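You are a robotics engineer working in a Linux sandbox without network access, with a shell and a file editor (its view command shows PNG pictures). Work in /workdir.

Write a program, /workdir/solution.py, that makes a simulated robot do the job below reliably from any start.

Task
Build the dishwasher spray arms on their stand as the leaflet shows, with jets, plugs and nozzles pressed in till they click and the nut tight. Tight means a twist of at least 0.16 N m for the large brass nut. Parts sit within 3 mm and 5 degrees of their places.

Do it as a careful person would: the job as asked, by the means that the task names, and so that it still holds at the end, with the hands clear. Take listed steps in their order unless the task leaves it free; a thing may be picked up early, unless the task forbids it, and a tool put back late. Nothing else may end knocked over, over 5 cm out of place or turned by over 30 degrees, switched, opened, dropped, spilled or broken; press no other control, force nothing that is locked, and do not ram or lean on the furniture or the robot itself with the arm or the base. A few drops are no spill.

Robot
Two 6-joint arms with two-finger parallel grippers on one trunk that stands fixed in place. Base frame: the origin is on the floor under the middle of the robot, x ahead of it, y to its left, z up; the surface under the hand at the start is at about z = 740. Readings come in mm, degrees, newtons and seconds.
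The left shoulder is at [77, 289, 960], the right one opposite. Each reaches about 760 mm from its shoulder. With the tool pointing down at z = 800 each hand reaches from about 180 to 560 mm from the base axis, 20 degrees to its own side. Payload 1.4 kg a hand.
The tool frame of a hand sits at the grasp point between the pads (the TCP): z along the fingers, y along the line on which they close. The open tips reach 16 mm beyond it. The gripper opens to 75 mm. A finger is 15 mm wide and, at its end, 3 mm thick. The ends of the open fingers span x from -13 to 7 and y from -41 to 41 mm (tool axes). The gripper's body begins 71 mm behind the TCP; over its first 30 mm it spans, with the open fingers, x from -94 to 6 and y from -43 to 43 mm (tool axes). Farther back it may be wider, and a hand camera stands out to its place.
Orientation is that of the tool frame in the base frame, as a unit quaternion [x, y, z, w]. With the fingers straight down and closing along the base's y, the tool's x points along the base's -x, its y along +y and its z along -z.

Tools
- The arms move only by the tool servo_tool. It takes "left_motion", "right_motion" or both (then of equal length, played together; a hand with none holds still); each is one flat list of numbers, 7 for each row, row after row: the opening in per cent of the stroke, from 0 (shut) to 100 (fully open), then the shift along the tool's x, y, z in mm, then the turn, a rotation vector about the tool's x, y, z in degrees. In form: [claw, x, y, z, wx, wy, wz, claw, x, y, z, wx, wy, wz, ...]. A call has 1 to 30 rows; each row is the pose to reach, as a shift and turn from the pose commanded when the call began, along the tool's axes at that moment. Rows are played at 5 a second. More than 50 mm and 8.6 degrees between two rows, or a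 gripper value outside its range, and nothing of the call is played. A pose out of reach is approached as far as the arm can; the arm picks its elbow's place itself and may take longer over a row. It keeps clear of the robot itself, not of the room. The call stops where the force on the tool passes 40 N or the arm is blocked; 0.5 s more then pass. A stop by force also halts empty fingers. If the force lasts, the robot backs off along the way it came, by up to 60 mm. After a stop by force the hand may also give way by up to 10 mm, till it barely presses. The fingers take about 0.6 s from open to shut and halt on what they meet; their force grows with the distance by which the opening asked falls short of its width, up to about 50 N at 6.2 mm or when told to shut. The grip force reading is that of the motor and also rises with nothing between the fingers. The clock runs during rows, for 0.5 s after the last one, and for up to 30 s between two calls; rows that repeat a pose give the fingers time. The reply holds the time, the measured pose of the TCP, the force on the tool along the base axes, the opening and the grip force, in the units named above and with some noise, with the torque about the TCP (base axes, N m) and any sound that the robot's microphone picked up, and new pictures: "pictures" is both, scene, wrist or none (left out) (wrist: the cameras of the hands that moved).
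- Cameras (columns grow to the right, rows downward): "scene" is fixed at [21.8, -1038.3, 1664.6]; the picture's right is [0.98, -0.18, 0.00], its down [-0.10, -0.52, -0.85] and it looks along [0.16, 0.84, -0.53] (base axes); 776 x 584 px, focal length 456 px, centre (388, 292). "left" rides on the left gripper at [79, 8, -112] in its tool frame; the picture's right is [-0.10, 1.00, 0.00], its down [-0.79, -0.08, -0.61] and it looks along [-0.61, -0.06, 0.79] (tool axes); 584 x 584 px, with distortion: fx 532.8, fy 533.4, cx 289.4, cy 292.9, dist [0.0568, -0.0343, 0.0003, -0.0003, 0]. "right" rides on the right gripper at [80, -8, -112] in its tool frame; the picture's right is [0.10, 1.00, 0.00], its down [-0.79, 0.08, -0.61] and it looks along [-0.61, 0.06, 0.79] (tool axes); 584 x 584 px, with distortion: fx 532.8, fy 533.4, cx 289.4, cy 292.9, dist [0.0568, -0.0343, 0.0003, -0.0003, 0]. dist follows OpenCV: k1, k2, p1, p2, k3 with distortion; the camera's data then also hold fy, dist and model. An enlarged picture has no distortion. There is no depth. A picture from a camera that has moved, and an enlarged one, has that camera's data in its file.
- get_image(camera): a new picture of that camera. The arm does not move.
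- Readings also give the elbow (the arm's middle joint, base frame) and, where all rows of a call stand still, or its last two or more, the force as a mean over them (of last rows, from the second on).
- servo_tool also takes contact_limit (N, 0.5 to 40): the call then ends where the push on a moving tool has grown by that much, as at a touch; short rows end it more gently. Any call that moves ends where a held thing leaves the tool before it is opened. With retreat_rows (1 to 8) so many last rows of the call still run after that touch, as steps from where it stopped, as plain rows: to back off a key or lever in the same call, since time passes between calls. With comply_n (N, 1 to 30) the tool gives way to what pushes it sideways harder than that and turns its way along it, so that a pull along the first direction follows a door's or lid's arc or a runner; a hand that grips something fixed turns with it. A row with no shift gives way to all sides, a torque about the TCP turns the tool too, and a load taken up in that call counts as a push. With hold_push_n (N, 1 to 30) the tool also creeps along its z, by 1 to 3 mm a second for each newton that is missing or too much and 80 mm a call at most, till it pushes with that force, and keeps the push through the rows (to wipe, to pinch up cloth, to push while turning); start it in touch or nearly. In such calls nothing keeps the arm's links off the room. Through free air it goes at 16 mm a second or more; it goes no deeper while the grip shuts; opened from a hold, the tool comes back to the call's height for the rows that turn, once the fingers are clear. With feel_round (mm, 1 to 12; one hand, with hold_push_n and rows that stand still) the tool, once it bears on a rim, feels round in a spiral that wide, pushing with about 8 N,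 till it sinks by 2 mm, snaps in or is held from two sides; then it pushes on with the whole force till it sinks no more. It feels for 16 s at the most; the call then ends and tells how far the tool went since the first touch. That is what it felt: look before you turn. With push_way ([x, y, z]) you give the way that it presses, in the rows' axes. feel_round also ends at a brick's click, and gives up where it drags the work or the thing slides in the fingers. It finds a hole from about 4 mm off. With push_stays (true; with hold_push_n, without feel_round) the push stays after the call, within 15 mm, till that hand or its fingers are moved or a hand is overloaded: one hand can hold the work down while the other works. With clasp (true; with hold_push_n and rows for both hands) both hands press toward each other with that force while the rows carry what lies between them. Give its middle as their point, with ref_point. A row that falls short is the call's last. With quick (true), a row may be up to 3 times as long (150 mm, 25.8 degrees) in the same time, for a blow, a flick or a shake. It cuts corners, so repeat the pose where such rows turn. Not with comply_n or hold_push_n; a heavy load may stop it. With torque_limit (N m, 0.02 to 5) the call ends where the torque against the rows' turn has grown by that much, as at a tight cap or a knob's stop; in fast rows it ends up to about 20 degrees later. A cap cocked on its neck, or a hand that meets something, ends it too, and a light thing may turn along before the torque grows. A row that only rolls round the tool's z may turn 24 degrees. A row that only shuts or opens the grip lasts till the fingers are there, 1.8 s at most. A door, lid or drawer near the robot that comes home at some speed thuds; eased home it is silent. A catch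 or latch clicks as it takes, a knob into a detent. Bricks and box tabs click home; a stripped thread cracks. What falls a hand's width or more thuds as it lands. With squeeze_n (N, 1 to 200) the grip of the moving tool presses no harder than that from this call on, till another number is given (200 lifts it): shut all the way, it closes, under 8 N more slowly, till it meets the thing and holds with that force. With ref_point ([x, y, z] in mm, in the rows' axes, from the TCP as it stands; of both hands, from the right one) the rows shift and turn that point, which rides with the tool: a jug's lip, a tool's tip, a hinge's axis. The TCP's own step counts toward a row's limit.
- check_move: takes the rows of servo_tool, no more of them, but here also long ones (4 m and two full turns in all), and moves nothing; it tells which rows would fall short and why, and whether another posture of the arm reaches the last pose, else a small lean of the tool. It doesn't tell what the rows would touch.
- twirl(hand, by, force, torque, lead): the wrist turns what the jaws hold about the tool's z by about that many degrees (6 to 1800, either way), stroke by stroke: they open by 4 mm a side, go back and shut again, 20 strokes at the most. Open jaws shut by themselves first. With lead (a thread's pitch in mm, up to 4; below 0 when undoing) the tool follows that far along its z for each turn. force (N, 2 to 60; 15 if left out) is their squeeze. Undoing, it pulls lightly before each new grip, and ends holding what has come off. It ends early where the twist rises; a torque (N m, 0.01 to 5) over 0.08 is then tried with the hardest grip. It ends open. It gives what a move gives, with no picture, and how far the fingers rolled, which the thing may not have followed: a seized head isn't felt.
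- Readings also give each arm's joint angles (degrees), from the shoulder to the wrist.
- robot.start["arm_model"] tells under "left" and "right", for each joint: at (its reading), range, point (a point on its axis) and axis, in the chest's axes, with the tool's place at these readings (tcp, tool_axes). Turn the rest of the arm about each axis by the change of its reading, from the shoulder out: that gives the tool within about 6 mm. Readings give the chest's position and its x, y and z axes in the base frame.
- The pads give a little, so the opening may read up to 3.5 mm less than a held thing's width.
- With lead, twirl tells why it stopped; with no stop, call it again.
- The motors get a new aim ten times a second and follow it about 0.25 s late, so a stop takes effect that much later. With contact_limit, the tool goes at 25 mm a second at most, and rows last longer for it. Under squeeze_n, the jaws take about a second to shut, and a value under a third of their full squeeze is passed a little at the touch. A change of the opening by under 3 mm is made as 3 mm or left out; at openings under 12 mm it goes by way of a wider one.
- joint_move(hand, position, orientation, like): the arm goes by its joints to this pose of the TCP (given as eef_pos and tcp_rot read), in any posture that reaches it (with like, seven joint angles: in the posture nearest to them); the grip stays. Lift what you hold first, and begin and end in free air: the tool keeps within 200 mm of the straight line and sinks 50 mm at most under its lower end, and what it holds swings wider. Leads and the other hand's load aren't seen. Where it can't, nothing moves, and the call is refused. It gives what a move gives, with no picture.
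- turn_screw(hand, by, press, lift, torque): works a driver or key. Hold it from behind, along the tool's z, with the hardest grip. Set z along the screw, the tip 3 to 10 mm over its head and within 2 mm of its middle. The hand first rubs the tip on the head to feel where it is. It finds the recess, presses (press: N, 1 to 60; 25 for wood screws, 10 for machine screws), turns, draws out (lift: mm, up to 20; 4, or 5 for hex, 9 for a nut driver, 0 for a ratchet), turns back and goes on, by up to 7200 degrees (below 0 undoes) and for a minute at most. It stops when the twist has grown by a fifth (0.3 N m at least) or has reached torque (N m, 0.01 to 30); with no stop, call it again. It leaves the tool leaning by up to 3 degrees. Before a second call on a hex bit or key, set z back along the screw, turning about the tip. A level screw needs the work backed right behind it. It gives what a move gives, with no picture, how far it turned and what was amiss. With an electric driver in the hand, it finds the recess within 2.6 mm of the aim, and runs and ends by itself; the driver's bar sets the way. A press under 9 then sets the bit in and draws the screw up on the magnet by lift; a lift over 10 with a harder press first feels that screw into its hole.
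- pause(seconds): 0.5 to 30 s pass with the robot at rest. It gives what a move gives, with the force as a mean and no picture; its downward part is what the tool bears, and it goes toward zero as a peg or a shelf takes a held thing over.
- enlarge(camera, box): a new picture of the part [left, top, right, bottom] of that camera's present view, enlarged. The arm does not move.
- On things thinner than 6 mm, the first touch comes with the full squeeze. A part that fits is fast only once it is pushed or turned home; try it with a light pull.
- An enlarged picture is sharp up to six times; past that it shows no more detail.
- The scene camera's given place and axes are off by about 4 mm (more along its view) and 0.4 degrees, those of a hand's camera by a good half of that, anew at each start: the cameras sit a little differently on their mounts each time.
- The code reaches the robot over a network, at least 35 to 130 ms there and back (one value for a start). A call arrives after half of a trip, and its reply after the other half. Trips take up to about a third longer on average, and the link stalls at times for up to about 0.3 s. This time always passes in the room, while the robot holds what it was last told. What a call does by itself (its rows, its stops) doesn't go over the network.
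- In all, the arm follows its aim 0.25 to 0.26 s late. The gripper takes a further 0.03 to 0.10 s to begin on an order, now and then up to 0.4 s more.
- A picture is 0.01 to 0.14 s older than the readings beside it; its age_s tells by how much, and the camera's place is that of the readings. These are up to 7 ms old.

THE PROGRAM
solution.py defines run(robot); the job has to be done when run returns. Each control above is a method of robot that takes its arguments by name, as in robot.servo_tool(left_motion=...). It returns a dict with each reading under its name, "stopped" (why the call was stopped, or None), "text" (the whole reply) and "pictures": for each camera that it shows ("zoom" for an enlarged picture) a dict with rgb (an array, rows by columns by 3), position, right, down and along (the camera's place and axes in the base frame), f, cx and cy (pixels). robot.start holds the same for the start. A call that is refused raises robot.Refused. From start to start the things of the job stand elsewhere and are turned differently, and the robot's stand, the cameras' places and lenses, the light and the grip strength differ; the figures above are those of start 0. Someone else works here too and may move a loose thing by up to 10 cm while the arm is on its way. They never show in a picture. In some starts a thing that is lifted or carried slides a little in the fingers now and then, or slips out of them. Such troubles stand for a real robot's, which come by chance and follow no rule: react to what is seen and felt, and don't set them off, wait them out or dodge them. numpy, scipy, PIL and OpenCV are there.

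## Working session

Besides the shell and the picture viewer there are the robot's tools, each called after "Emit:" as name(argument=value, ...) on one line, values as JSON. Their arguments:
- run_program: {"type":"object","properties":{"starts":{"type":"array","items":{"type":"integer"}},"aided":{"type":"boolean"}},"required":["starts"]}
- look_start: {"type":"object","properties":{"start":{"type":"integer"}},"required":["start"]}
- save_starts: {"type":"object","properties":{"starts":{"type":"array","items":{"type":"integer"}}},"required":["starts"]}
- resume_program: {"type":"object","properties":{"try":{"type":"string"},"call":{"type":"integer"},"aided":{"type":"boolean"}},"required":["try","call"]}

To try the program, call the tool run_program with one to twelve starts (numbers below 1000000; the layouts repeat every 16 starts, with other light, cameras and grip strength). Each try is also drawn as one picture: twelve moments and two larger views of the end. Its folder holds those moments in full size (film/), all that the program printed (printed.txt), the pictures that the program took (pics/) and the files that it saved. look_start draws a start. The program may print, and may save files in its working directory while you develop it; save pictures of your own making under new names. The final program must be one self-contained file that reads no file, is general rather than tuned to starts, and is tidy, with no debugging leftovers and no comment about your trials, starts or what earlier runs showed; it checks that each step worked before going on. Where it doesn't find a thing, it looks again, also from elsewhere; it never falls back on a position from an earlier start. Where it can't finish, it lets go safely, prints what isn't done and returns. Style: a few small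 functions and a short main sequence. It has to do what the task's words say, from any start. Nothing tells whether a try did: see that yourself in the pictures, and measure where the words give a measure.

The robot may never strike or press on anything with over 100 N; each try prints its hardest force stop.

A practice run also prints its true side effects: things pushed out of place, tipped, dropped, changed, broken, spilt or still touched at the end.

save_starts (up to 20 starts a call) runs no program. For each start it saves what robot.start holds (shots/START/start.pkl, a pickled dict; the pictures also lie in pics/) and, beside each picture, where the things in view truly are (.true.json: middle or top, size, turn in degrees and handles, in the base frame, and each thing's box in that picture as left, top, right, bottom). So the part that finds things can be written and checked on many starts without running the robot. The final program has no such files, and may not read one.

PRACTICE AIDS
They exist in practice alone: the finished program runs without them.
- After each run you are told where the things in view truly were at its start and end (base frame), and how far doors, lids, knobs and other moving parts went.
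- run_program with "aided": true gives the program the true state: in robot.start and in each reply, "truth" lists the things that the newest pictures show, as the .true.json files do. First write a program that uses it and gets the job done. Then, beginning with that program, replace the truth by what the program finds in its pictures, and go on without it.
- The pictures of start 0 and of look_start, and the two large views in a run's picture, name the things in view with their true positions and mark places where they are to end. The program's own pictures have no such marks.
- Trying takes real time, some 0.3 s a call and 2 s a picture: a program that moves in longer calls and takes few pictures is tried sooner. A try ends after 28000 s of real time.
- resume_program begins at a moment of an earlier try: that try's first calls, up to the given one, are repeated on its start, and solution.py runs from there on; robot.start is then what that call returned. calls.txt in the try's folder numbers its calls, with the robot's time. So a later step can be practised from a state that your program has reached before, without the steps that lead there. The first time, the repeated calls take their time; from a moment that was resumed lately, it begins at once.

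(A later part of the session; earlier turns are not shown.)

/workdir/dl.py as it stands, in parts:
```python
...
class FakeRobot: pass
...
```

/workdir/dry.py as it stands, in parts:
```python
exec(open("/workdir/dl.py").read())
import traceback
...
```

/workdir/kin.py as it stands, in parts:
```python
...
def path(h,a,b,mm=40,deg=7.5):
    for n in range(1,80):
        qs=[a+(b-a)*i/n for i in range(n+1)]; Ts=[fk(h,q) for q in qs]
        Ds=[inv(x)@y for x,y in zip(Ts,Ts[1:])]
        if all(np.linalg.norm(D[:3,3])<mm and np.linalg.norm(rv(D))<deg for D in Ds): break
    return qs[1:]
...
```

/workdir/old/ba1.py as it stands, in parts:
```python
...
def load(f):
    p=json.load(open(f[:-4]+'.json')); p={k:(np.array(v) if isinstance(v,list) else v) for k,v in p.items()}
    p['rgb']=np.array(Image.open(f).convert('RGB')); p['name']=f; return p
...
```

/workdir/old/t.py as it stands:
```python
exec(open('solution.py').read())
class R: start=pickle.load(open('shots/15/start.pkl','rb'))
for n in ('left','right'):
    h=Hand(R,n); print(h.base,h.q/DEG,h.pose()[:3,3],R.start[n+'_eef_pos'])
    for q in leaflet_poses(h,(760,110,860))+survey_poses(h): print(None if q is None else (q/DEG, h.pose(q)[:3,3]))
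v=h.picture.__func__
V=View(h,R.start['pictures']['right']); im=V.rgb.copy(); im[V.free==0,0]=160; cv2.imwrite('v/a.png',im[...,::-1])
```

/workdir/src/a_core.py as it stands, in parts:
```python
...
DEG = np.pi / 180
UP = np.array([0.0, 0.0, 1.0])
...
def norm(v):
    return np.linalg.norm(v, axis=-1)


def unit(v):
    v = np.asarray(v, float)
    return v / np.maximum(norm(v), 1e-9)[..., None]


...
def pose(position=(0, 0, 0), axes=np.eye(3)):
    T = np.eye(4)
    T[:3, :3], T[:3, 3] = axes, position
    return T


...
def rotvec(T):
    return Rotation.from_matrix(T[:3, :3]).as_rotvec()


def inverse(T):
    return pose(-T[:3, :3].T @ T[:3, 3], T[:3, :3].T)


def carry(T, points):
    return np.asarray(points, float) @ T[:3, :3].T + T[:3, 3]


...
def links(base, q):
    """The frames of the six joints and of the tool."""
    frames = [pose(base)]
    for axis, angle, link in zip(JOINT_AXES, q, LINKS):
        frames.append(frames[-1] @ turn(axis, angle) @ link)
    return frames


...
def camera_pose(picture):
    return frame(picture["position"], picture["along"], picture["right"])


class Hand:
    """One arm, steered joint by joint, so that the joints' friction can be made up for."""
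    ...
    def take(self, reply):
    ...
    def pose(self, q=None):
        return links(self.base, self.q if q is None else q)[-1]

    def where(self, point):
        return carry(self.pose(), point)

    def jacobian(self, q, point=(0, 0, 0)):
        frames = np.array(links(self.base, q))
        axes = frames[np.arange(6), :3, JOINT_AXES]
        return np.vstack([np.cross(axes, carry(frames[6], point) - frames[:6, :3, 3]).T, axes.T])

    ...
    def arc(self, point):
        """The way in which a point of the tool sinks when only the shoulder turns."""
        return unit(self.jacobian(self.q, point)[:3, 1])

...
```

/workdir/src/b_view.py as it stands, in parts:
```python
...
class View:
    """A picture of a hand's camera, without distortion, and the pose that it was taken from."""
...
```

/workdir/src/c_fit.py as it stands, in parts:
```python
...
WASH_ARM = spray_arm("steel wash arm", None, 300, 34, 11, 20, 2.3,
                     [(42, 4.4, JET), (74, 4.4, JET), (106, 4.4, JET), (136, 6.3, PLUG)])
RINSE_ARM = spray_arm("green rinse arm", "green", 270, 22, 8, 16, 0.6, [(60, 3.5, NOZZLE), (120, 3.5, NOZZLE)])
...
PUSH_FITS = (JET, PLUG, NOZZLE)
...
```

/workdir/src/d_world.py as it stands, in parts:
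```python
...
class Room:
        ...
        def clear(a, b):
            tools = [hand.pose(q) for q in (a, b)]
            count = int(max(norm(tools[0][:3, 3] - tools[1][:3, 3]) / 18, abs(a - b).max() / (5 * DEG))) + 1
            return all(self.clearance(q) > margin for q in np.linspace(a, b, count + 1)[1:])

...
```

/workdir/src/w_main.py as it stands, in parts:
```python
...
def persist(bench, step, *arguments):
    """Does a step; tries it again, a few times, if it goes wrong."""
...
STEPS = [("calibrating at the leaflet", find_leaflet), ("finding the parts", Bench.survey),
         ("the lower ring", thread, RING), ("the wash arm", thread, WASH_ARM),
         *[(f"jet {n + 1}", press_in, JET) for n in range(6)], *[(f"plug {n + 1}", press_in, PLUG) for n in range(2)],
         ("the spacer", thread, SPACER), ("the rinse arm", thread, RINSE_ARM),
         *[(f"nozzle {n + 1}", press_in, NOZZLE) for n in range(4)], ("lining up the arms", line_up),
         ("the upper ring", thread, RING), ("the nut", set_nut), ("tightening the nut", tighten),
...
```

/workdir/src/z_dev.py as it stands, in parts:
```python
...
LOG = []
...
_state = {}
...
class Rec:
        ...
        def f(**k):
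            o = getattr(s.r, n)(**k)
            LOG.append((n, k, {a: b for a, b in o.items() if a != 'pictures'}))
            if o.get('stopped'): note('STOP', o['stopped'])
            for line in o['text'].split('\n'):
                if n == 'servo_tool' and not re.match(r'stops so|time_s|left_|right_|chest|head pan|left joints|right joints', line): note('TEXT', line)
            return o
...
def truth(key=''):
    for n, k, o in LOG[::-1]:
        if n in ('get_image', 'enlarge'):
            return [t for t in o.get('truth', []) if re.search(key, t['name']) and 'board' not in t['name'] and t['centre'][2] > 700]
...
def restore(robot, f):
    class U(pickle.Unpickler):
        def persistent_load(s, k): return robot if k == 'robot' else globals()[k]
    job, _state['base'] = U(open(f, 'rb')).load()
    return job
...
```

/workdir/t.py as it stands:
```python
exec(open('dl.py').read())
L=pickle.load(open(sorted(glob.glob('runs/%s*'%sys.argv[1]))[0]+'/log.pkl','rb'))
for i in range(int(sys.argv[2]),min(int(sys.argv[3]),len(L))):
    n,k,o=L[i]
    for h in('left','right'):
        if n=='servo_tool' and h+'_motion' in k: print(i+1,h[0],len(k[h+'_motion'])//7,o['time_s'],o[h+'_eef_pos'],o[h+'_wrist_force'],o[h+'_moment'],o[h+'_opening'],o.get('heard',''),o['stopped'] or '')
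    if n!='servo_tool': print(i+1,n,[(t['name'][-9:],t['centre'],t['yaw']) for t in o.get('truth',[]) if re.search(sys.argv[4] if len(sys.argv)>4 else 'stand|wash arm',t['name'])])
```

```bash
cd /workdir && sed -n '/===== 14/,/\[487/p' runs/038_start48/notes.txt | grep -v " load " | cut -c1-150 | head -60; grep -l "" runs/038_start48/views/*.jpg | wc -l
```

```text
[362 758s] ===== 14 nozzle 1 cpu 115
[362 758s] holes [0.26 0.84 0.25 7.  ]
[362 758s] direct yellow nozzle [ 357.05 -440.74  746.98] 1.2 right
[364 762s] refit yellow nozzle [ 356.   -441.33  750.93] [-1.05 -0.59  3.95] [-0.43 -0.94  0.31] 0.83
[370 767s] gripped right 0.94 12.2 [-1.09  1.59 -0.48]
[372 769s] setting right 0.36 -46.09
[374 776s] measure [-0.04  1.01 16.97] [-0.06  0.45] [ 1.27 -0.42 -1.49] [ 0.04 -0.16 57.3 ] 0.81
[374 776s] landing 4.33 16.97
[379 782s] measure [1.8  4.61 3.73] [-5.83 -0.76] [ 2.08 -0.17 -0.71] [ 0.08 -0.2  57.3 ] 0.87
[379 782s] landing 4.44 3.75
[384 787s] measure [  2.48 -10.77   3.94] [-6.65  1.92] [ 2.75 -1.17 -1.25] [ 0.1  -0.3  57.29] 0.81
[384 787s] landing 11.28 3.89
[389 792s] measure [ 2.48 -4.23  2.95] [-4.66 -4.69] [ 2.48 -2.17 -0.61] [ 0.04 -0.22 57.3 ] 0.74
[389 792s] landing 4.91 2.94
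[394 798s] measure [1.12 0.59 2.79] [-4.76 -1.73] [ 2.71 -1.22 -0.6 ] [ 0.08 -0.28 57.3 ] 0.83
[394 798s] landing 0.68 2.79
[399 804s] measure [1.72 1.2  3.36] [-6.32 -2.3 ] [ 2.6  -1.4  -0.83] [ 0.12 -0.35 57.29] 0.85
[399 804s] landing 1.34 3.37
[403 809s] measure [1.9  1.35 2.92] [-5.78 -2.07] [ 2.66 -2.21 -1.24] [ 0.16 -0.41 57.29] 0.85
[403 809s] landing 1.7 2.93
[408 818s] push 7 [ -0.51  -5.57 -17.5 ] [0.1, 0.4, 8.1] 12.2
[409 820s] push 13 [ -0.52  -4.26 -22.16] [0.0, 0.6, 12.2] 12.2
[410 822s] push 17 [ -0.57  -3.3  -25.  ] [-1.1, -0.1, 17.5] 12.2
[411 825s] push 21 [ -0.99  -3.21 -27.49] [-1.1, 0.2, 21.5] 12.2
[415 833s] measure [0.61 7.28 9.64] [-6.46 -0.43] [ 2.59 -0.84 -0.69] [ 0.01 -0.09 57.3 ] 0.84
[415 833s] landing 6.48 9.65
[417 836s] measure [2.54 0.43 4.44] [-5.87 -0.6 ] [ 2.14 -1.03 -0.9 ] [ 0.04 -0.16 57.3 ] 0.85
[417 836s] landing 1.53 4.44
[422 843s] measure [1.16 0.77 3.01] [-4.09 -0.42] [ 2.64 -0.46 -0.89] [ 0.07 -0.22 57.3 ] 0.85
[422 843s] landing 0.76 3.01
[427 849s] measure [3.16 1.39 3.52] [-6.   -1.01] [ 2.5  -0.94 -0.85] [ 0.09 -0.27 57.3 ] 0.86
[427 849s] landing 2.64 3.53
[429 852s] measure [1.81 0.88 3.58] [-5.58 -0.86] [ 2.61 -1.32 -1.23] [ 0.11 -0.32 57.29] 0.86
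[429 852s] landing 1.17 3.58
[433 857s] measure [2.18 0.82 3.65] [-4.52 -0.49] [ 2.76 -1.66 -1.13] [ 0.13 -0.37 57.29] 0.85
[433 857s] landing 1.47 3.65
[437 863s] measure [2.21 0.68 3.72] [-4.65 -0.4 ] [ 3.09 -2.14 -1.17] [ 0.15 -0.42 57.29] 0.85
[437 863s] landing 1.44 3.73
[443 873s] push 7 [ -0.16  -4.61 -17.07] [1.9, 0.4, 7.0] 12.2
[444 875s] push 13 [ -0.52  -2.5  -21.89] [0.3, 0.4, 13.0] 12.2
[445 877s] push 17 [ -0.48  -1.63 -24.84] [0.0, 0.7, 18.4] 12.2
[446 879s] push 21 [ -0.8   -1.37 -27.22] [-1.6, 0.4, 23.1] 12.2
[450 887s] measure [ 2.36 15.08 10.49] [-4.86  0.34] [ 2.61 -0.59 -0.53] [ 0.03 -0.07 57.3 ] 0.83
[450 887s] landing 14.33 10.51
[455 893s] measure [2.98 0.77 4.7 ] [-5.8   0.04] [ 1.96 -0.9  -0.64] [ 0.06 -0.12 57.3 ] 0.87
[455 893s] landing 1.91 4.7
[460 899s] measure [1.19 0.26 2.59] [-5.7   0.29] [ 2.44 -0.51 -0.53] [ 0.09 -0.17 57.3 ] 0.87
[460 899s] landing 0.7 2.59
[464 904s] measure [2.01 0.39 3.02] [-4.6   0.55] [ 2.5  -1.06 -0.71] [ 0.12 -0.22 57.3 ] 0.86
[464 904s] landing 1.4 3.02
[468 909s] measure [2.07 0.38 3.24] [-4.79  0.57] [ 2.76 -1.56 -0.59] [ 0.14 -0.27 57.29] 0.87
[468 909s] landing 1.39 3.25
[472 915s] measure [2.28 0.29 3.39] [-4.51  0.78] [ 2.86 -1.84 -0.9 ] [ 0.17 -0.31 57.29] 0.87
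[472 915s] landing 1.54 3.4
[476 920s] measure [1.94 0.69 2.74] [-5.06  0.31] [ 3.18 -2.04 -0.84] [ 0.19 -0.36 57.29] 0.87
[476 920s] landing 1.5 2.75
[481 929s] push 7 [ -0.06  -4.6  -17.27] [-0.2, -0.3, 7.0] 12.2
[482 932s] push 13 [ -0.1   -2.88 -22.43] [0.5, 1.0, 14.0] 12.2
[483 935s] push 17 [ -0.38  -1.74 -25.38] [-0.8, -0.2, 18.4] 12.2
[484 937s] push 21 [ -1.12  -1.48 -28.02] [-2.0, 0.8, 22.7] 12.2
143
```

View /workdir/runs/038_start48/film.png

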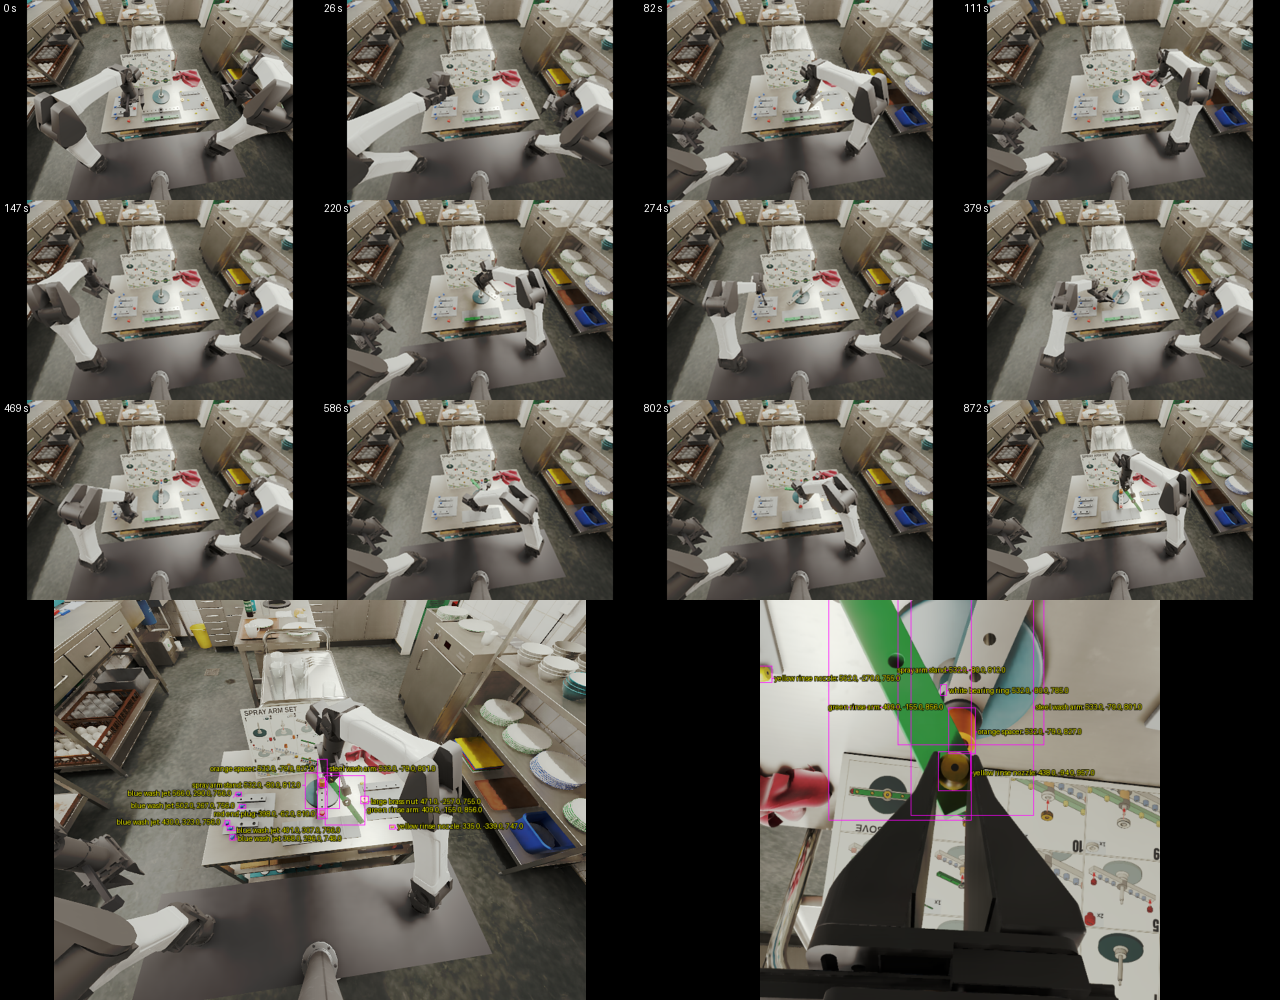

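```bash
cd /workdir && cat > vs.py <<'EOF'
import sys,glob,pickle,cv2,numpy as np
# vs.py RUN from_call to_call cols size : annotated views by call number
d=sorted(glob.glob('/workdir/runs/%s*'%sys.argv[1]))[0]; a,b,c,s=map(int,sys.argv[2:6])
fs=[f for f in sorted(glob.glob(d+'/views/*.jpg')) if a<=pickle.load(open(f[:-4]+'.pkl','rb'))['call']<=b]
if len(sys.argv)>6: fs=[fs[int(i)] for i in sys.argv[6:]]
ims=[cv2.resize(cv2.imread(f),(s,s),interpolation=cv2.INTER_AREA) for f in fs]
while len(ims)%c: ims.append(ims[0]*0)
cv2.imwrite('/workdir/v/m.png',np.vstack([np.hstack(ims[i:i+c]) for i in range(0,len(ims),c)]))
EOF
python vs.py 038_start48 374 450 3 500 0 2 6 7 14 15; python t.py 038_start48 427 444 'nozzle|rinse arm' | cut -c1-230
```

```text
428 r 1 631.4 [409.2, -120.0, 884.2] [-0.7, 0.6, -1.5] [0.05, 0.0, 0.01] 12.2  
429 enlarge [('rinse arm', [533.0, -79.0, 850.0], -152.0), ('se nozzle', [335.0, -339.0, 747.0], 101.0), ('se nozzle', [428.0, -135.0, 865.0], 123.0)]
430 r 1 632.6 [408.6, -120.6, 883.0] [-1.6, -1.7, 1.6] [0.03, 0.08, 0.05] 12.2  
431 r 1 633.6 [409.8, -119.5, 885.1] [1.7, 4.1, -2.0] [0.07, 0.01, 0.0] 12.2  
432 r 1 634.3 [410.0, -119.2, 884.6] [-0.1, 1.6, -1.3] [0.04, -0.11, -0.01] 12.2  
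433 enlarge [('rinse arm', [533.0, -79.0, 850.0], -152.0), ('se nozzle', [335.0, -339.0, 747.0], 101.0), ('se nozzle', [428.0, -135.0, 865.0], 123.0)]
434 r 1 635.7 [409.4, -120.1, 884.3] [-1.5, -0.6, -1.0] [-0.05, -0.01, 0.07] 12.2  
435 r 1 636.4 [409.8, -119.8, 884.4] [0.6, 0.9, -0.9] [0.01, -0.06, -0.06] 12.2  
436 r 1 637.3 [410.0, -119.5, 884.8] [-0.6, -0.4, -1.3] [0.03, -0.07, -0.03] 12.2  
437 enlarge [('rinse arm', [533.0, -79.0, 850.0], -152.0), ('se nozzle', [335.0, -339.0, 747.0], 101.0), ('se nozzle', [428.0, -135.0, 866.0], 123.0)]
438 r 1 638.4 [409.4, -120.2, 884.8] [0.7, 0.9, -0.6] [-0.02, -0.02, 0.04] 12.2  
439 r 1 639.2 [409.8, -119.5, 884.7] [-0.7, 0.4, -1.4] [0.02, -0.11, -0.02] 12.2  
440 r 1 640.0 [409.9, -119.3, 884.7] [0.1, 0.5, -2.0] [0.01, -0.15, -0.04] 12.2  
441 r 1 640.7 [410.1, -118.9, 884.3] [0.2, 0.1, -0.7] [0.01, -0.12, -0.06] 12.2  
442 r 5 642.3 [407.2, -123.1, 868.0] [-0.8, -3.1, 3.8] [0.03, 0.04, -0.02] 12.2  
443 r 5 643.8 [406.6, -120.7, 863.9] [1.9, 0.4, 7.0] [-0.12, -0.05, 0.03] 12.2  
444 r 5 645.4 [406.3, -118.8, 859.3] [0.3, 0.4, 13.0] [-0.18, -0.1, 0.01] 12.2  
```

View /workdir/v/m.png

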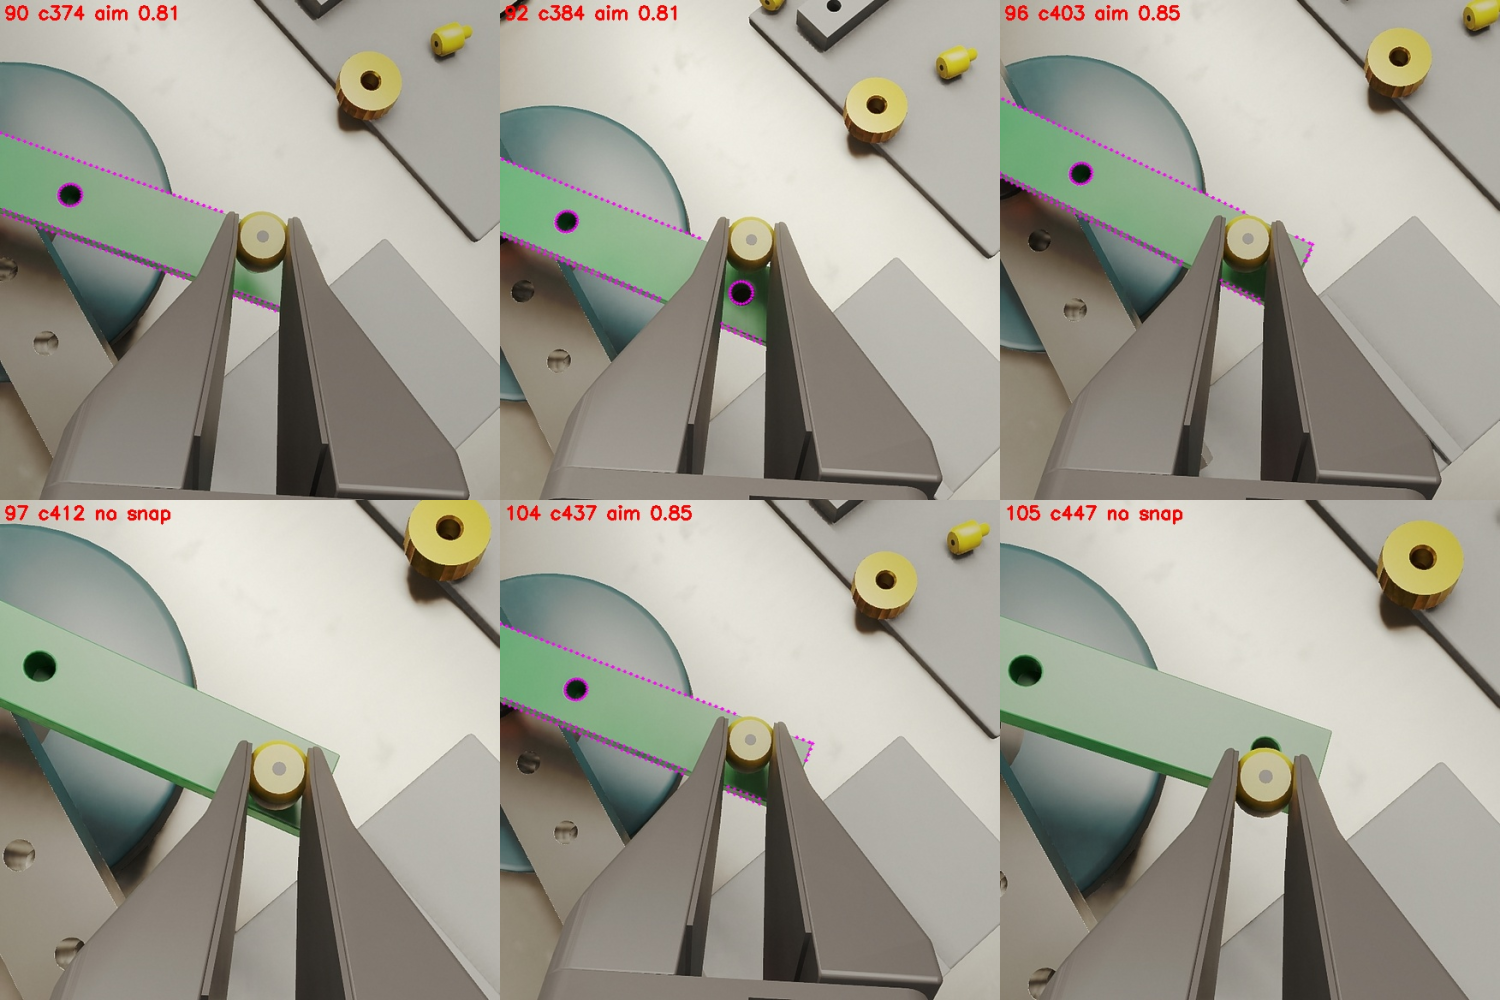

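```bash
cd /workdir && cat > e4.py <<'EOF'
exec(open('dl.py').read())
d=glob.glob('runs/%s*'%sys.argv[1])[0]; a,b_=int(sys.argv[2]),int(sys.argv[3])
b,_=restore(FakeRobot(),d+'/cp_02.pkl')
for f in sorted(glob.glob(d+'/views/*.pkl')):
    t=pickle.load(open(f,'rb'))
    if a<=t['call']<=b_ and len(t['tag'])==2 and 'arm' in t['tag'][1][0]:
        (n,P),(m,T)=t['tag']; sh={s.name:s for s in PUSH_FITS}[n]; arm=RINSE_ARM if 'green' in m else WASH_ARM
        tip=carry(P,UP*sh.bottom); holes=[carry(T,h) for h,_ in arm.holes]; hole=min(holes,key=lambda h:norm(h-tip))
        H=b.hands[t['name']=='right']; q=t['read']+H.offsets; arc=unit(H.jacobian(q,carry(inverse(t['tool']),tip))[:3,1])
        print(t['call'],'tip',tip,'hole',hole,'tcp',t['tool'][:3,3],'held',carry(inverse(t['tool']),tip),'arc',arc/arc[2],'q',(q/DEG).round(1))
EOF
python e4.py 038_start48 374 480
```

```text
374 tip [ 429.39 -137.07  869.15] hole [ 429.91 -137.88  852.17] tcp [ 423.07 -130.22  894.24] held [-11.51   0.25  24.17] arc [0.18 0.21 1.  ] q [ 49.3  31.3  14.9  48.8 -45.6 -83.1]
379 tip [ 431.91 -136.26  856.71] hole [ 432.76 -141.12  852.96] tcp [ 423.71 -131.18  881.48] held [-11.54   0.29  23.95] arc [0.21 0.24 1.  ] q [ 49.4  30.1  20.9  38.  -46.7 -83.1]
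384 tip [ 434.62 -140.24  856.3 ] hole [ 427.73 -131.58  852.41] tcp [ 425.51 -134.11  880.78] held [-11.53   0.26  24.22] arc [0.21 0.24 1.  ] q [ 49.4  31.4  21.   37.6 -49.3 -82.6]
389 tip [ 428.93 -130.06  855.97] hole [ 425.01 -127.1   853.04] tcp [ 421.56 -126.19  881.2 ] held [-11.49   0.3   23.95] arc [0.21 0.24 1.  ] q [ 49.4  28.7  20.9  38.2 -43.4 -84. ]
394 tip [ 426.42 -126.1   855.86] hole [ 425.62 -127.07  853.07] tcp [ 418.39 -121.2   880.73] held [-11.52   0.37  23.96] arc [0.2  0.25 1.  ] q [ 51.   30.1  20.8  38.4 -46.2 -83.5]
399 tip [ 426.68 -125.62  856.23] hole [ 425.56 -127.38  852.86] tcp [ 418.3  -121.16  880.86] held [-11.41   0.36  23.8 ] arc [0.2  0.25 1.  ] q [ 51.   30.   20.9  37.8 -46.2 -81.9]
403 tip [ 426.8  -126.12  855.4 ] hole [ 425.58 -128.08  852.47] tcp [ 418.55 -121.52  880.1 ] held [-11.44   0.39  23.84] arc [0.2  0.25 1.  ] q [ 50.9  30.1  20.9  37.8 -46.2 -82.4]
415 tip [ 426.65 -128.35  862.63] hole [ 429.47 -135.06  852.98] tcp [ 417.9  -123.21  887.8 ] held [-11.52   0.4   24.57] arc [0.19 0.23 1.  ] q [ 50.9  29.4  20.4  39.7 -46.7 -81.6]
417 tip [ 430.99 -133.54  857.21] hole [ 428.94 -135.08  852.77] tcp [ 422.61 -128.3   881.91] held [-11.55   0.39  23.96] arc [0.2  0.24 1.  ] q [ 50.   30.6  20.4  38.6 -47.2 -82.2]
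422 tip [ 430.15 -133.37  855.79] hole [ 429.47 -134.58  852.78] tcp [ 422.31 -127.88  880.52] held [-11.49   0.34  23.9 ] arc [0.21 0.25 1.  ] q [ 49.9  30.6  20.4  39.  -46.7 -84.1]
427 tip [ 431.52 -132.44  856.34] hole [ 429.36 -135.12  852.81] tcp [ 423.24 -127.46  880.88] held [-11.42   0.32  23.77] arc [0.2  0.24 1.  ] q [ 49.9  30.6  20.4  38.3 -46.8 -82.5]
429 tip [ 430.58 -133.71  856.01] hole [ 429.38 -135.31  852.42] tcp [ 422.44 -128.58  880.61] held [-11.42   0.28  23.82] arc [0.21 0.24 1.  ] q [ 49.8  30.7  20.2  38.9 -46.7 -82.3]
433 tip [ 431.13 -134.01  856.16] hole [ 429.56 -135.73  852.5 ] tcp [ 423.21 -128.64  880.91] held [-11.5    0.33  23.91] arc [0.21 0.24 1.  ] q [ 49.7  30.5  20.4  38.8 -46.6 -83.8]
437 tip [ 431.45 -134.42  856.17] hole [ 429.79 -136.02  852.44] tcp [ 423.5  -129.05  880.93] held [-11.5    0.33  23.94] arc [0.21 0.24 1.  ] q [ 49.6  30.6  20.3  38.8 -46.6 -83.7]
450 tip [ 430.49 -133.7   863.69] hole [ 437.11 -147.44  853.18] tcp [ 422.39 -128.23  888.38] held [-11.29   0.31  24.03] arc [0.19 0.23 1.  ] q [ 49.8  29.4  20.   40.3 -46.6 -83.7]
455 tip [ 438.35 -145.22  857.78] hole [ 436.33 -147.54  853.07] tcp [ 430.03 -140.03  882.31] held [-11.45   0.34  23.8 ] arc [0.21 0.23 1.  ] q [ 47.8  29.2  22.7  35.2 -47.1 -85.9]
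460 tip [ 437.82 -146.53  855.76] hole [ 436.99 -147.42  853.17] tcp [ 429.5  -141.21  880.38] held [-11.49   0.35  23.91] arc [0.22 0.24 1.  ] q [ 47.7  29.5  22.7  35.2 -47.2 -85.5]
464 tip [ 438.45 -146.44  856.  ] hole [ 437.01 -147.9   852.98] tcp [ 430.38 -140.9   880.59] held [-11.47   0.36  23.85] arc [0.21 0.24 1.  ] q [ 47.7  29.5  22.7  35.3 -47.2 -87. ]
468 tip [ 438.72 -146.86  856.34] hole [ 437.22 -148.33  853.09] tcp [ 430.61 -141.33  880.88] held [-11.44   0.32  23.82] arc [0.21 0.23 1.  ] q [ 47.6  29.4  22.7  35.3 -47.2 -86.9]
472 tip [ 439.   -147.03  856.16] hole [ 437.28 -148.55  852.76] tcp [ 430.91 -141.41  880.8 ] held [-11.47   0.33  23.93] arc [0.21 0.23 1.  ] q [ 47.5  29.5  22.6  35.4 -47.2 -87.2]
476 tip [ 438.69 -146.92  855.56] hole [ 437.48 -148.57  852.81] tcp [ 430.61 -141.57  880.16] held [-11.46   0.33  23.83] arc [0.22 0.24 1.  ] q [ 47.5  29.4  22.7  35.1 -46.9 -86.6]
```

```bash
cd /workdir && ls runs/038_start48/pics | head -12 | tr '\n' ' '; ls runs/038_start48/pics | tail -22 | tr '\n' ' '; ls runs/038_start48/pics/*.png | wc -l; python - <<'EOF'
import pickle,json,glob
L=pickle.load(open('/workdir/runs/038_start48/log.pkl','rb')); print(sum(n!='servo_tool' for n,_,_ in L), len(L))
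print([i+1 for i,(n,_,_) in enumerate(L) if n!='servo_tool'][-11:])
f=sorted(glob.glob('/workdir/runs/038_start48/pics/*zoom.json'))[-1]; print(open(f).read()[:900])
EOF
```

```text
000_left.json 000_left.png 000_right.json 000_right.png 000_scene.json 000_scene.png 004_left.json 004_left.png 006_left.json 006_left.png 009_left.json 009_left.png 666_zoom.json 666_zoom.png 669_zoom.json 669_zoom.png 674_zoom.json 674_zoom.png 679_zoom.json 679_zoom.png 684_zoom.json 684_zoom.png 689_zoom.json 689_zoom.png 694_zoom.json 694_zoom.png 700_zoom.json 700_zoom.png 710_zoom.json 710_zoom.png 715_right.json 715_right.png 717_right.json 717_right.png 173
170 668
[618, 621, 626, 631, 636, 641, 646, 651, 661, 666, 668]
{"position": [486.3, -168.6, 983.2], "right": [-0.7865, -0.6136, -0.0699], "down": [-0.604, 0.7879, -0.1199], "along": [0.1287, -0.0521, -0.9903], "f": 763.5, "cx": 304.3, "cy": 397.7, "age_s": 0.028}
```

```bash
cd /workdir && cat > rp.py <<'EOF'
exec(open('/workdir/dl.py').read())
import json
TROUBLES=99
class Done(BaseException): pass
class FakeRobot:
    def __init__(s,d):
        s.L=pickle.load(open(d+'/log.pkl','rb')); fs=sorted(glob.glob(d+'/pics/*.png'),key=lambda f:int(os.path.basename(f).split('_')[0]))[3:]
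        s.pic=dict(zip([i for i,x in enumerate(s.L) if x[0] in('get_image','enlarge')],fs)); s.stop=len(s.L)
    def call(s,n,k):
        if s.i>=s.stop: raise Done
        m,k0,o=s.L[s.i]
        if m!=n: print('DIVERGED at',s.i+1,m,n); raise Done
        o=dict(o)
        if s.i in s.pic:
            f=s.pic[s.i]; p=json.load(open(f[:-4]+'.json')); p['rgb']=cv2.imread(f)[...,::-1].copy(); o['pictures']={f[:-4].split('_')[-1]:p}
        s.i+=1; LOG.append((n,k,o)); return o
    def servo_tool(s,**k): return s.call('servo_tool',k)
    def get_image(s,**k): return s.call('get_image',k)
    def enlarge(s,**k): return s.call('enlarge',k)
def note(*a): print('[%d]'%R.i,*[np.round(x,2) if isinstance(x,(float,np.floating)) else x for x in a])
def show(*a,**k): pass
def keep(v,*a): return v
def replay(run,step,stop=None,cp=None):
    global R,B
    d=glob.glob('/workdir/runs/%s*'%run)[0]; R=FakeRobot(d)
    f=[f for f in sorted(glob.glob(d+'/cp_*.pkl')) if int(f[-6:-4])<=step][-1]
    B,_=restore(R,f); R.i=_state['base']; R.stop=stop or R.stop
    try: persist(B,*STEPS[step][1:])
    except Done: pass
    return B
EOF
cat > e4.py <<'EOF'
exec(open('rp.py').read())
_s=Hand.settle; _p=Hand.play; cur={}
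def settle(s,T,point,*a,**k):
    cur.update(T=T,p=point); r=_s(s,T,point,*a,**k); cur.clear(); return r
def play(s,aims,**k):
    b=s.read; _p(s,aims,**k)
    if cur and R.i>426: print('   ',R.i,'miss',carry(cur['T'],cur['p'])-s.where(cur['p']),rotvec(cur['T']@inverse(s.pose()))/DEG,'lead',(aims[-1]-b)/DEG,'moved',(s.read-b)/DEG,'slack',s.slack.round(1))
_V=View.__init__
def vi(s,h,p):
    b=h.read; _V(s,h,p)
    if R.i>426: print('   pic',(h.read-b)/DEG)
View.__init__=vi
Hand.settle=settle; Hand.play=play
_n=note
def note(*a):
    if R.i>426: _n(*a)
replay('038_start48',14,442)
EOF
python e4.py | cut -c1-220
```

```text
   pic [-0.07  0.1  -0.32  0.04  0.08 -0.17]
[427] load yellow nozzle [-1.37  0.29 14.03] [ 0.07 -0.01 -0.12] [ 0.11 -0.06 -0.02] 0.83 1 12.2
[427] measure [3.16 1.39 3.52] [-6.   -1.01] [ 2.5  -0.94 -0.85] [ 0.09 -0.27 57.3 ] 0.86
[427] landing 2.64 3.53
    428 miss [0.19 0.06 0.22] [-1.04 -1.39 -0.07] lead [-0.05 -0.65  0.02  1.82 -0.49  0.41] moved [ 0.08 -0.03  0.27  0.64  0.02  0.16] slack [ 0.3  1.  -1.  -1.  -0.  -1. ]
   pic [-0.05  0.11 -0.4   0.2   0.1  -0.04]
[429] load yellow nozzle [-1.37  0.28 14.07] [-0.01 -0.01  0.04] [0.12 0.03 0.01] 0.83 1 12.2
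[429] measure [1.81 0.88 3.58] [-5.58 -0.86] [ 2.61 -1.32 -1.23] [ 0.11 -0.32 57.29] 0.86
[429] landing 1.17 3.58
    430 miss [1.06 1.02 0.98] [-1.32 -1.22  0.46] lead [-0.09  1.31  0.15  0.5  -1.12  2.26] moved [ 0.03 -0.01  0.46 -0.27 -0.    0.75] slack [ 0.2  1.  -1.   0.9 -0.  -1. ]
    431 miss [ 0.07  0.41 -0.6 ] [-0.48 -1.74 -0.58] lead [-0.11 -1.5  -0.3   0.5  -0.49 -2.49] moved [ 0.03 -0.19 -0.07  0.11 -0.19 -1.7 ] slack [0.  1.  1.  0.1 1.  1. ]
    432 miss [-0.02 -0.08 -0.34] [-0.33 -2.05 -0.92] lead [-0.14 -0.68 -0.23  0.39  1.08 -1.3 ] moved [-0.03 -0.02  0.06 -0.11  0.19 -0.5 ] slack [ 0.2  1.  -0.8  1.  -0.   1. ]
   pic [-0.09  0.08 -0.31  0.01  0.03 -0.18]
[433] load yellow nozzle [-1.45  0.3  14.17] [-0.07  0.02  0.09] [-0.01  0.01 -0.13] 0.83 1 12.2
[433] measure [2.18 0.82 3.65] [-4.52 -0.49] [ 2.76 -1.66 -1.13] [ 0.13 -0.37 57.29] 0.85
[433] landing 1.47 3.65
    434 miss [0.35 0.48 0.  ] [-1.09 -1.43  0.14] lead [-0.02 -0.69  0.01  0.49  0.45  3.05] moved [ 0.06 -0.05  0.28 -0.04 -0.03  1.77] slack [-0.1  1.  -1.   1.   0.1 -1. ]
    435 miss [ 0.06  0.35 -0.2 ] [-0.82 -1.58 -0.15] lead [-0.08 -0.63 -0.27  0.5   0.45 -1.69] moved [ 0.01  0.04 -0.01 -0.02 -0.08 -0.6 ] slack [-0.2  0.6 -0.8  1.   0.6  1. ]
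    436 miss [-0.12  0.1  -0.33] [-0.35 -2.03 -0.75] lead [-0.08 -0.67 -0.26  0.5   0.45 -1.52] moved [ 0.   -0.09  0.05  0.06  0.05 -0.88] slack [-0.2  1.  -1.   0.6  0.3  1. ]
   pic [-0.08  0.13 -0.35  0.03  0.04 -0.15]
[437] load yellow nozzle [-1.46  0.3  14.18] [-0.01 -0.    0.01] [ 0.08  0.07 -0.08] 0.83 1 12.2
[437] measure [2.21 0.68 3.72] [-4.65 -0.4 ] [ 3.09 -2.14 -1.17] [ 0.15 -0.42 57.29] 0.85
[437] landing 1.44 3.73
    438 miss [ 0.25  0.82 -0.45] [-1.   -1.31  0.23] lead [-0.01 -0.69  0.04  0.41  0.36  3.  ] moved [ 0.09 -0.11  0.32 -0.05 -0.13  1.65] slack [-0.6  1.  -1.   0.9  1.  -1. ]
    439 miss [-0.01  0.34 -0.3 ] [-0.82 -1.56 -0.13] lead [-0.09 -0.58 -0.28  0.46  1.14 -1.91] moved [ 0.01 -0.01  0.01 -0.09  0.1  -0.7 ] slack [-0.7  1.  -1.   1.   0.5  1. ]
    440 miss [-0.11  0.24 -0.29] [-0.65 -1.7  -0.33] lead [-0.1  -0.57 -0.29  0.5   1.19 -1.5 ] moved [ 0.01  0.    0.    0.    0.   -0.3 ] slack [-0.7  1.  -1.   1.   0.4  1. ]
    441 miss [-0.19 -0.08 -0.06] [-0.49 -1.95 -0.61] lead [-0.11 -0.57 -0.29  0.5   1.33 -1.29] moved [-0.    0.03 -0.02 -0.02  0.12 -0.41] slack [-0.7  0.6 -0.5  1.  -0.2  1. ]
```

```bash
cd /workdir && cat > e4.py <<'EOF'
exec(open('rp.py').read())
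def P(o,h): return pose(o[h+'_eef_pos'],Rotation.from_quat(o[h+'_tcp_rot']).as_matrix())
for d in sorted(glob.glob('runs/038*'))+sorted(glob.glob('runs/036_start4[01]')):
    R=FakeRobot(d); b,_=restore(R,d+'/cp_02.pkl'); out=[]
    for H in b.hands:
        D=[];E=[]
        for i,f in R.pic.items():
            n,k,o=R.L[i]
            if k['camera']!=H.name: continue
            p=json.load(open(f[:-4]+'.json')); T=camera_pose(p)@inverse(H.given_mount)
            H.take(R.L[i-1][2]); M=links(H.origin,H.read)[-1]
            if R.L[i-1][0]=='servo_tool': D.append(np.r_[(inverse(M)@T)[:3,3],rotvec(inverse(M)@T)/DEG]); E.append(np.r_[(inverse(P(R.L[i-1][2],H.name))@T)[:3,3]])
        out.append('%s +- %s'%(np.mean(D,0),np.std(D,0)[:4]))
    print(d[-2:],R.L[0][2].get('chest position'),*out)
print({k:v for k,v in R.L[2][2].items() if k!='truth'})
EOF
python e4.py | cut -c1-1200; python -c "
import pickle
s=pickle.load(open('/workdir/shots/3/start.pkl','rb')); print(s['arm_model']['left']['tcp'],s['arm_model']['left']['tool_axes'],s['left_eef_pos'],s['left_tcp_rot'],s['chest position'])"
```

```text
[183.7, 523.7, 2.0] [[-0.9999, -0.0128, 0.0034], [-0.0127, 0.9998, 0.0157], [-0.0036, 0.0156, -0.9999]] [183.8, 523.7, 962.0] [-0.006, 1.0, 0.008, -0.002] [0.0, -0.0, 960.0]Traceback (most recent call last):
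  File "/workdir/e4.py", line 11, in <module>
    H.take(R.L[i-1][2]); M=links(H.origin,H.read)[-1]
    ~~~~~~^^^^^^^^^^^^^
  File "/workdir/src/a_core.py", line 190, in take
    a = np.array(reply[self.name + "_joint angles"]) * DEG
                 ~~~~~^^^^^^^^^^^^^^^^^^^^^^^^^^^^^
KeyError: 'left_joint angles'
```

```bash
cd /workdir && sed -i "s/^            H.take(R.L\[i-1\]\[2\]); M=/            if R.L[i-1][0]!='servo_tool': continue\n            H.take(R.L[i-1][2]); M=/" e4.py && python e4.py | cut -c1-900
```

```text
48 [-0.0, 0.0, 959.9] [ 0.52  0.33  0.61  0.01 -0.02  0.01] +- [0.68 0.3  0.35 0.04] [ 0.38 -0.8   0.18  0.02 -0.04  0.02] +- [0.31 0.68 0.29 0.05]
49 [-0.0, -0.1, 959.9] [-0.12 -0.05  0.01 -0.09 -0.03 -0.04] +- [0.36 0.3  0.29 0.05] [-0.71  0.75 -0.53 -0.07 -0.04 -0.03] +- [0.51 0.63 0.35 0.06]
50 [-0.0, -0.0, 960.1] [ 0.21  0.99  0.34 -0.06  0.02 -0.03] +- [0.81 0.5  0.33 0.05] [ 0.67  0.05  0.02 -0.05 -0.02 -0.01] +- [0.29 0.55 0.24 0.06]
51 [0.0, 0.0, 960.0] [-0.34 -0.03  0.08  0.06 -0.05 -0.  ] +- [0.33 0.67 0.25 0.06] [ 0.27  0.38 -0.09  0.04 -0.01  0.05] +- [0.49 0.54 0.25 0.05]
52 [0.0, 0.1, 959.9] [-0.31  0.12  0.02  0.11  0.02  0.03] +- [0.43 0.41 0.27 0.07] [ 0.44 -0.27  0.04  0.09 -0.    0.02] +- [0.48 0.62 0.24 0.06]
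53 [-0.0, 0.1, 960.1] [-0.16 -0.41 -0.02 -0.01 -0.01  0.  ] +- [0.36 0.35 0.29 0.04] [-0.04  0.4  -0.62  0.01 -0.01  0.02] +- [0.5  0.4  0.34 0.04]
54 [-0.1, -0.1, 960.1] [-0.55 -0.22 -0.04 -0.05 -0.03 -0.04] +- [0.28 0.36 0.23 0.07] [ 0.35  1.25  0.11 -0.13 -0.   -0.05] +- [0.34 0.47 0.23 0.06]
55 [0.0, 0.0, 959.9] [-0.39 -0.56 -0.04  0.03 -0.01 -0.  ] +- [0.49 0.59 0.26 0.05] [ 0.29  0.92  0.17  0.03 -0.03  0.02] +- [0.49 0.62 0.43 0.05]
40 [0.0, -0.0, 960.1] [-0.21  0.13  0.34 -0.01 -0.01  0.02] +- [0.52 0.45 0.23 0.05] [-0.33  0.04 -0.12 -0.02  0.05 -0.03] +- [0.25 0.28 0.32 0.08]
41 [0.0, -0.1, 959.9] [-0.45  0.2   0.24  0.03 -0.05  0.03] +- [0.35 0.35 0.28 0.06] [ 0.4  -0.09  0.23  0.03 -0.02  0.07] +- [0.3  0.34 0.25 0.06]
{'stopped': None, 'taken': ''}
```

```bash
cd /workdir && cat > e4.py <<'EOF'
exec(open('rp.py').read())
def P(o,h): return pose(o[h+'_eef_pos'],Rotation.from_quat(o[h+'_tcp_rot']).as_matrix())
for d in sorted(glob.glob('runs/038*'))[:4]:
    R=FakeRobot(d); b,_=restore(R,d+'/cp_02.pkl'); out=[]
    for H in b.hands:
        rows=[]
        for i,f in R.pic.items():
            n,k,o=R.L[i]
            if k['camera']!=H.name or R.L[i-1][0]!='servo_tool': continue
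            p=json.load(open(f[:-4]+'.json')); T=camera_pose(p)@inverse(H.given_mount); o=R.L[i-1][2]
            H.take(o); M=links(H.origin,H.read)[-1]; E=P(o,H.name)
            rows.append((i,(T-E)[:3,3],E[:3,:3],(M-E)[:3,3],len(R.L[i-1][1].get(H.name+'_motion',[]))//7))
        A=np.vstack([np.hstack([np.eye(3),r[2]]) for r in rows]); y=np.concatenate([r[1] for r in rows]); x=np.linalg.lstsq(A,y,rcond=None)[0]
        res=(y-A@x).reshape(-1,3); short=np.array([r[4]==1 for r in rows])
        print(d[-2:],H.name,'world',x[:3],'tool',x[3:],'res',res.std(0),'res short',res[short].std(0) if short.any() else '','model-eef',np.mean([r[3] for r in rows],0),np.std([r[3] for r in rows],0))
EOF
python e4.py | cut -c1-900
```

```text
48 left world [-0.15 -0.6   0.89] tool [-0.11  0.51  1.04] res [0.19 0.17 0.22] res short [0.2  0.16 0.2 ] model-eef [-0. -0.  0.] [0.01 0.01 0.01]
48 right world [ 0.7   0.62 -0.43] tool [ 0.7  -0.55 -0.39] res [0.18 0.15 0.18] res short [0.17 0.14 0.15] model-eef [ 0. -0.  0.] [0.01 0.01 0.01]
49 left world [-0.06  0.36  0.6 ] tool [-0.04 -0.17  0.54] res [0.16 0.2  0.22] res short [0.06 0.11 0.3 ] model-eef [-0.  0.  0.] [0.01 0.01 0.01]
49 right world [-0.39 -0.7  -0.23] tool [-0.44  0.85 -0.41] res [0.17 0.19 0.35] res short [0.17 0.18 0.3 ] model-eef [0. 0. 0.] [0.01 0.01 0.01]
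50 left world [-0.23 -0.8   0.87] tool [-0.09  1.03  0.97] res [0.14 0.17 0.17] res short [0.16 0.18 0.13] model-eef [-0.  0.  0.] [0.01 0.01 0.01]
50 right world [ 0.78  0.37 -0.33] tool [ 0.89 -0.32 -0.54] res [0.17 0.15 0.16] res short [0.17 0.17 0.16] model-eef [-0. -0.  0.] [0.01 0.01 0.01]
51 left world [-0.76  0.14  0.8 ] tool [-0.71 -0.12  0.87] res [0.16 0.16 0.31] res short [0.16 0.16 0.41] model-eef [ 0.  0. -0.] [0.01 0.01 0.01]
51 right world [ 0.61 -0.51 -0.46] tool [ 0.61  0.48 -0.53] res [0.11 0.21 0.13] res short  model-eef [-0.01 -0.    0.  ] [0.01 0.01 0.01]
```

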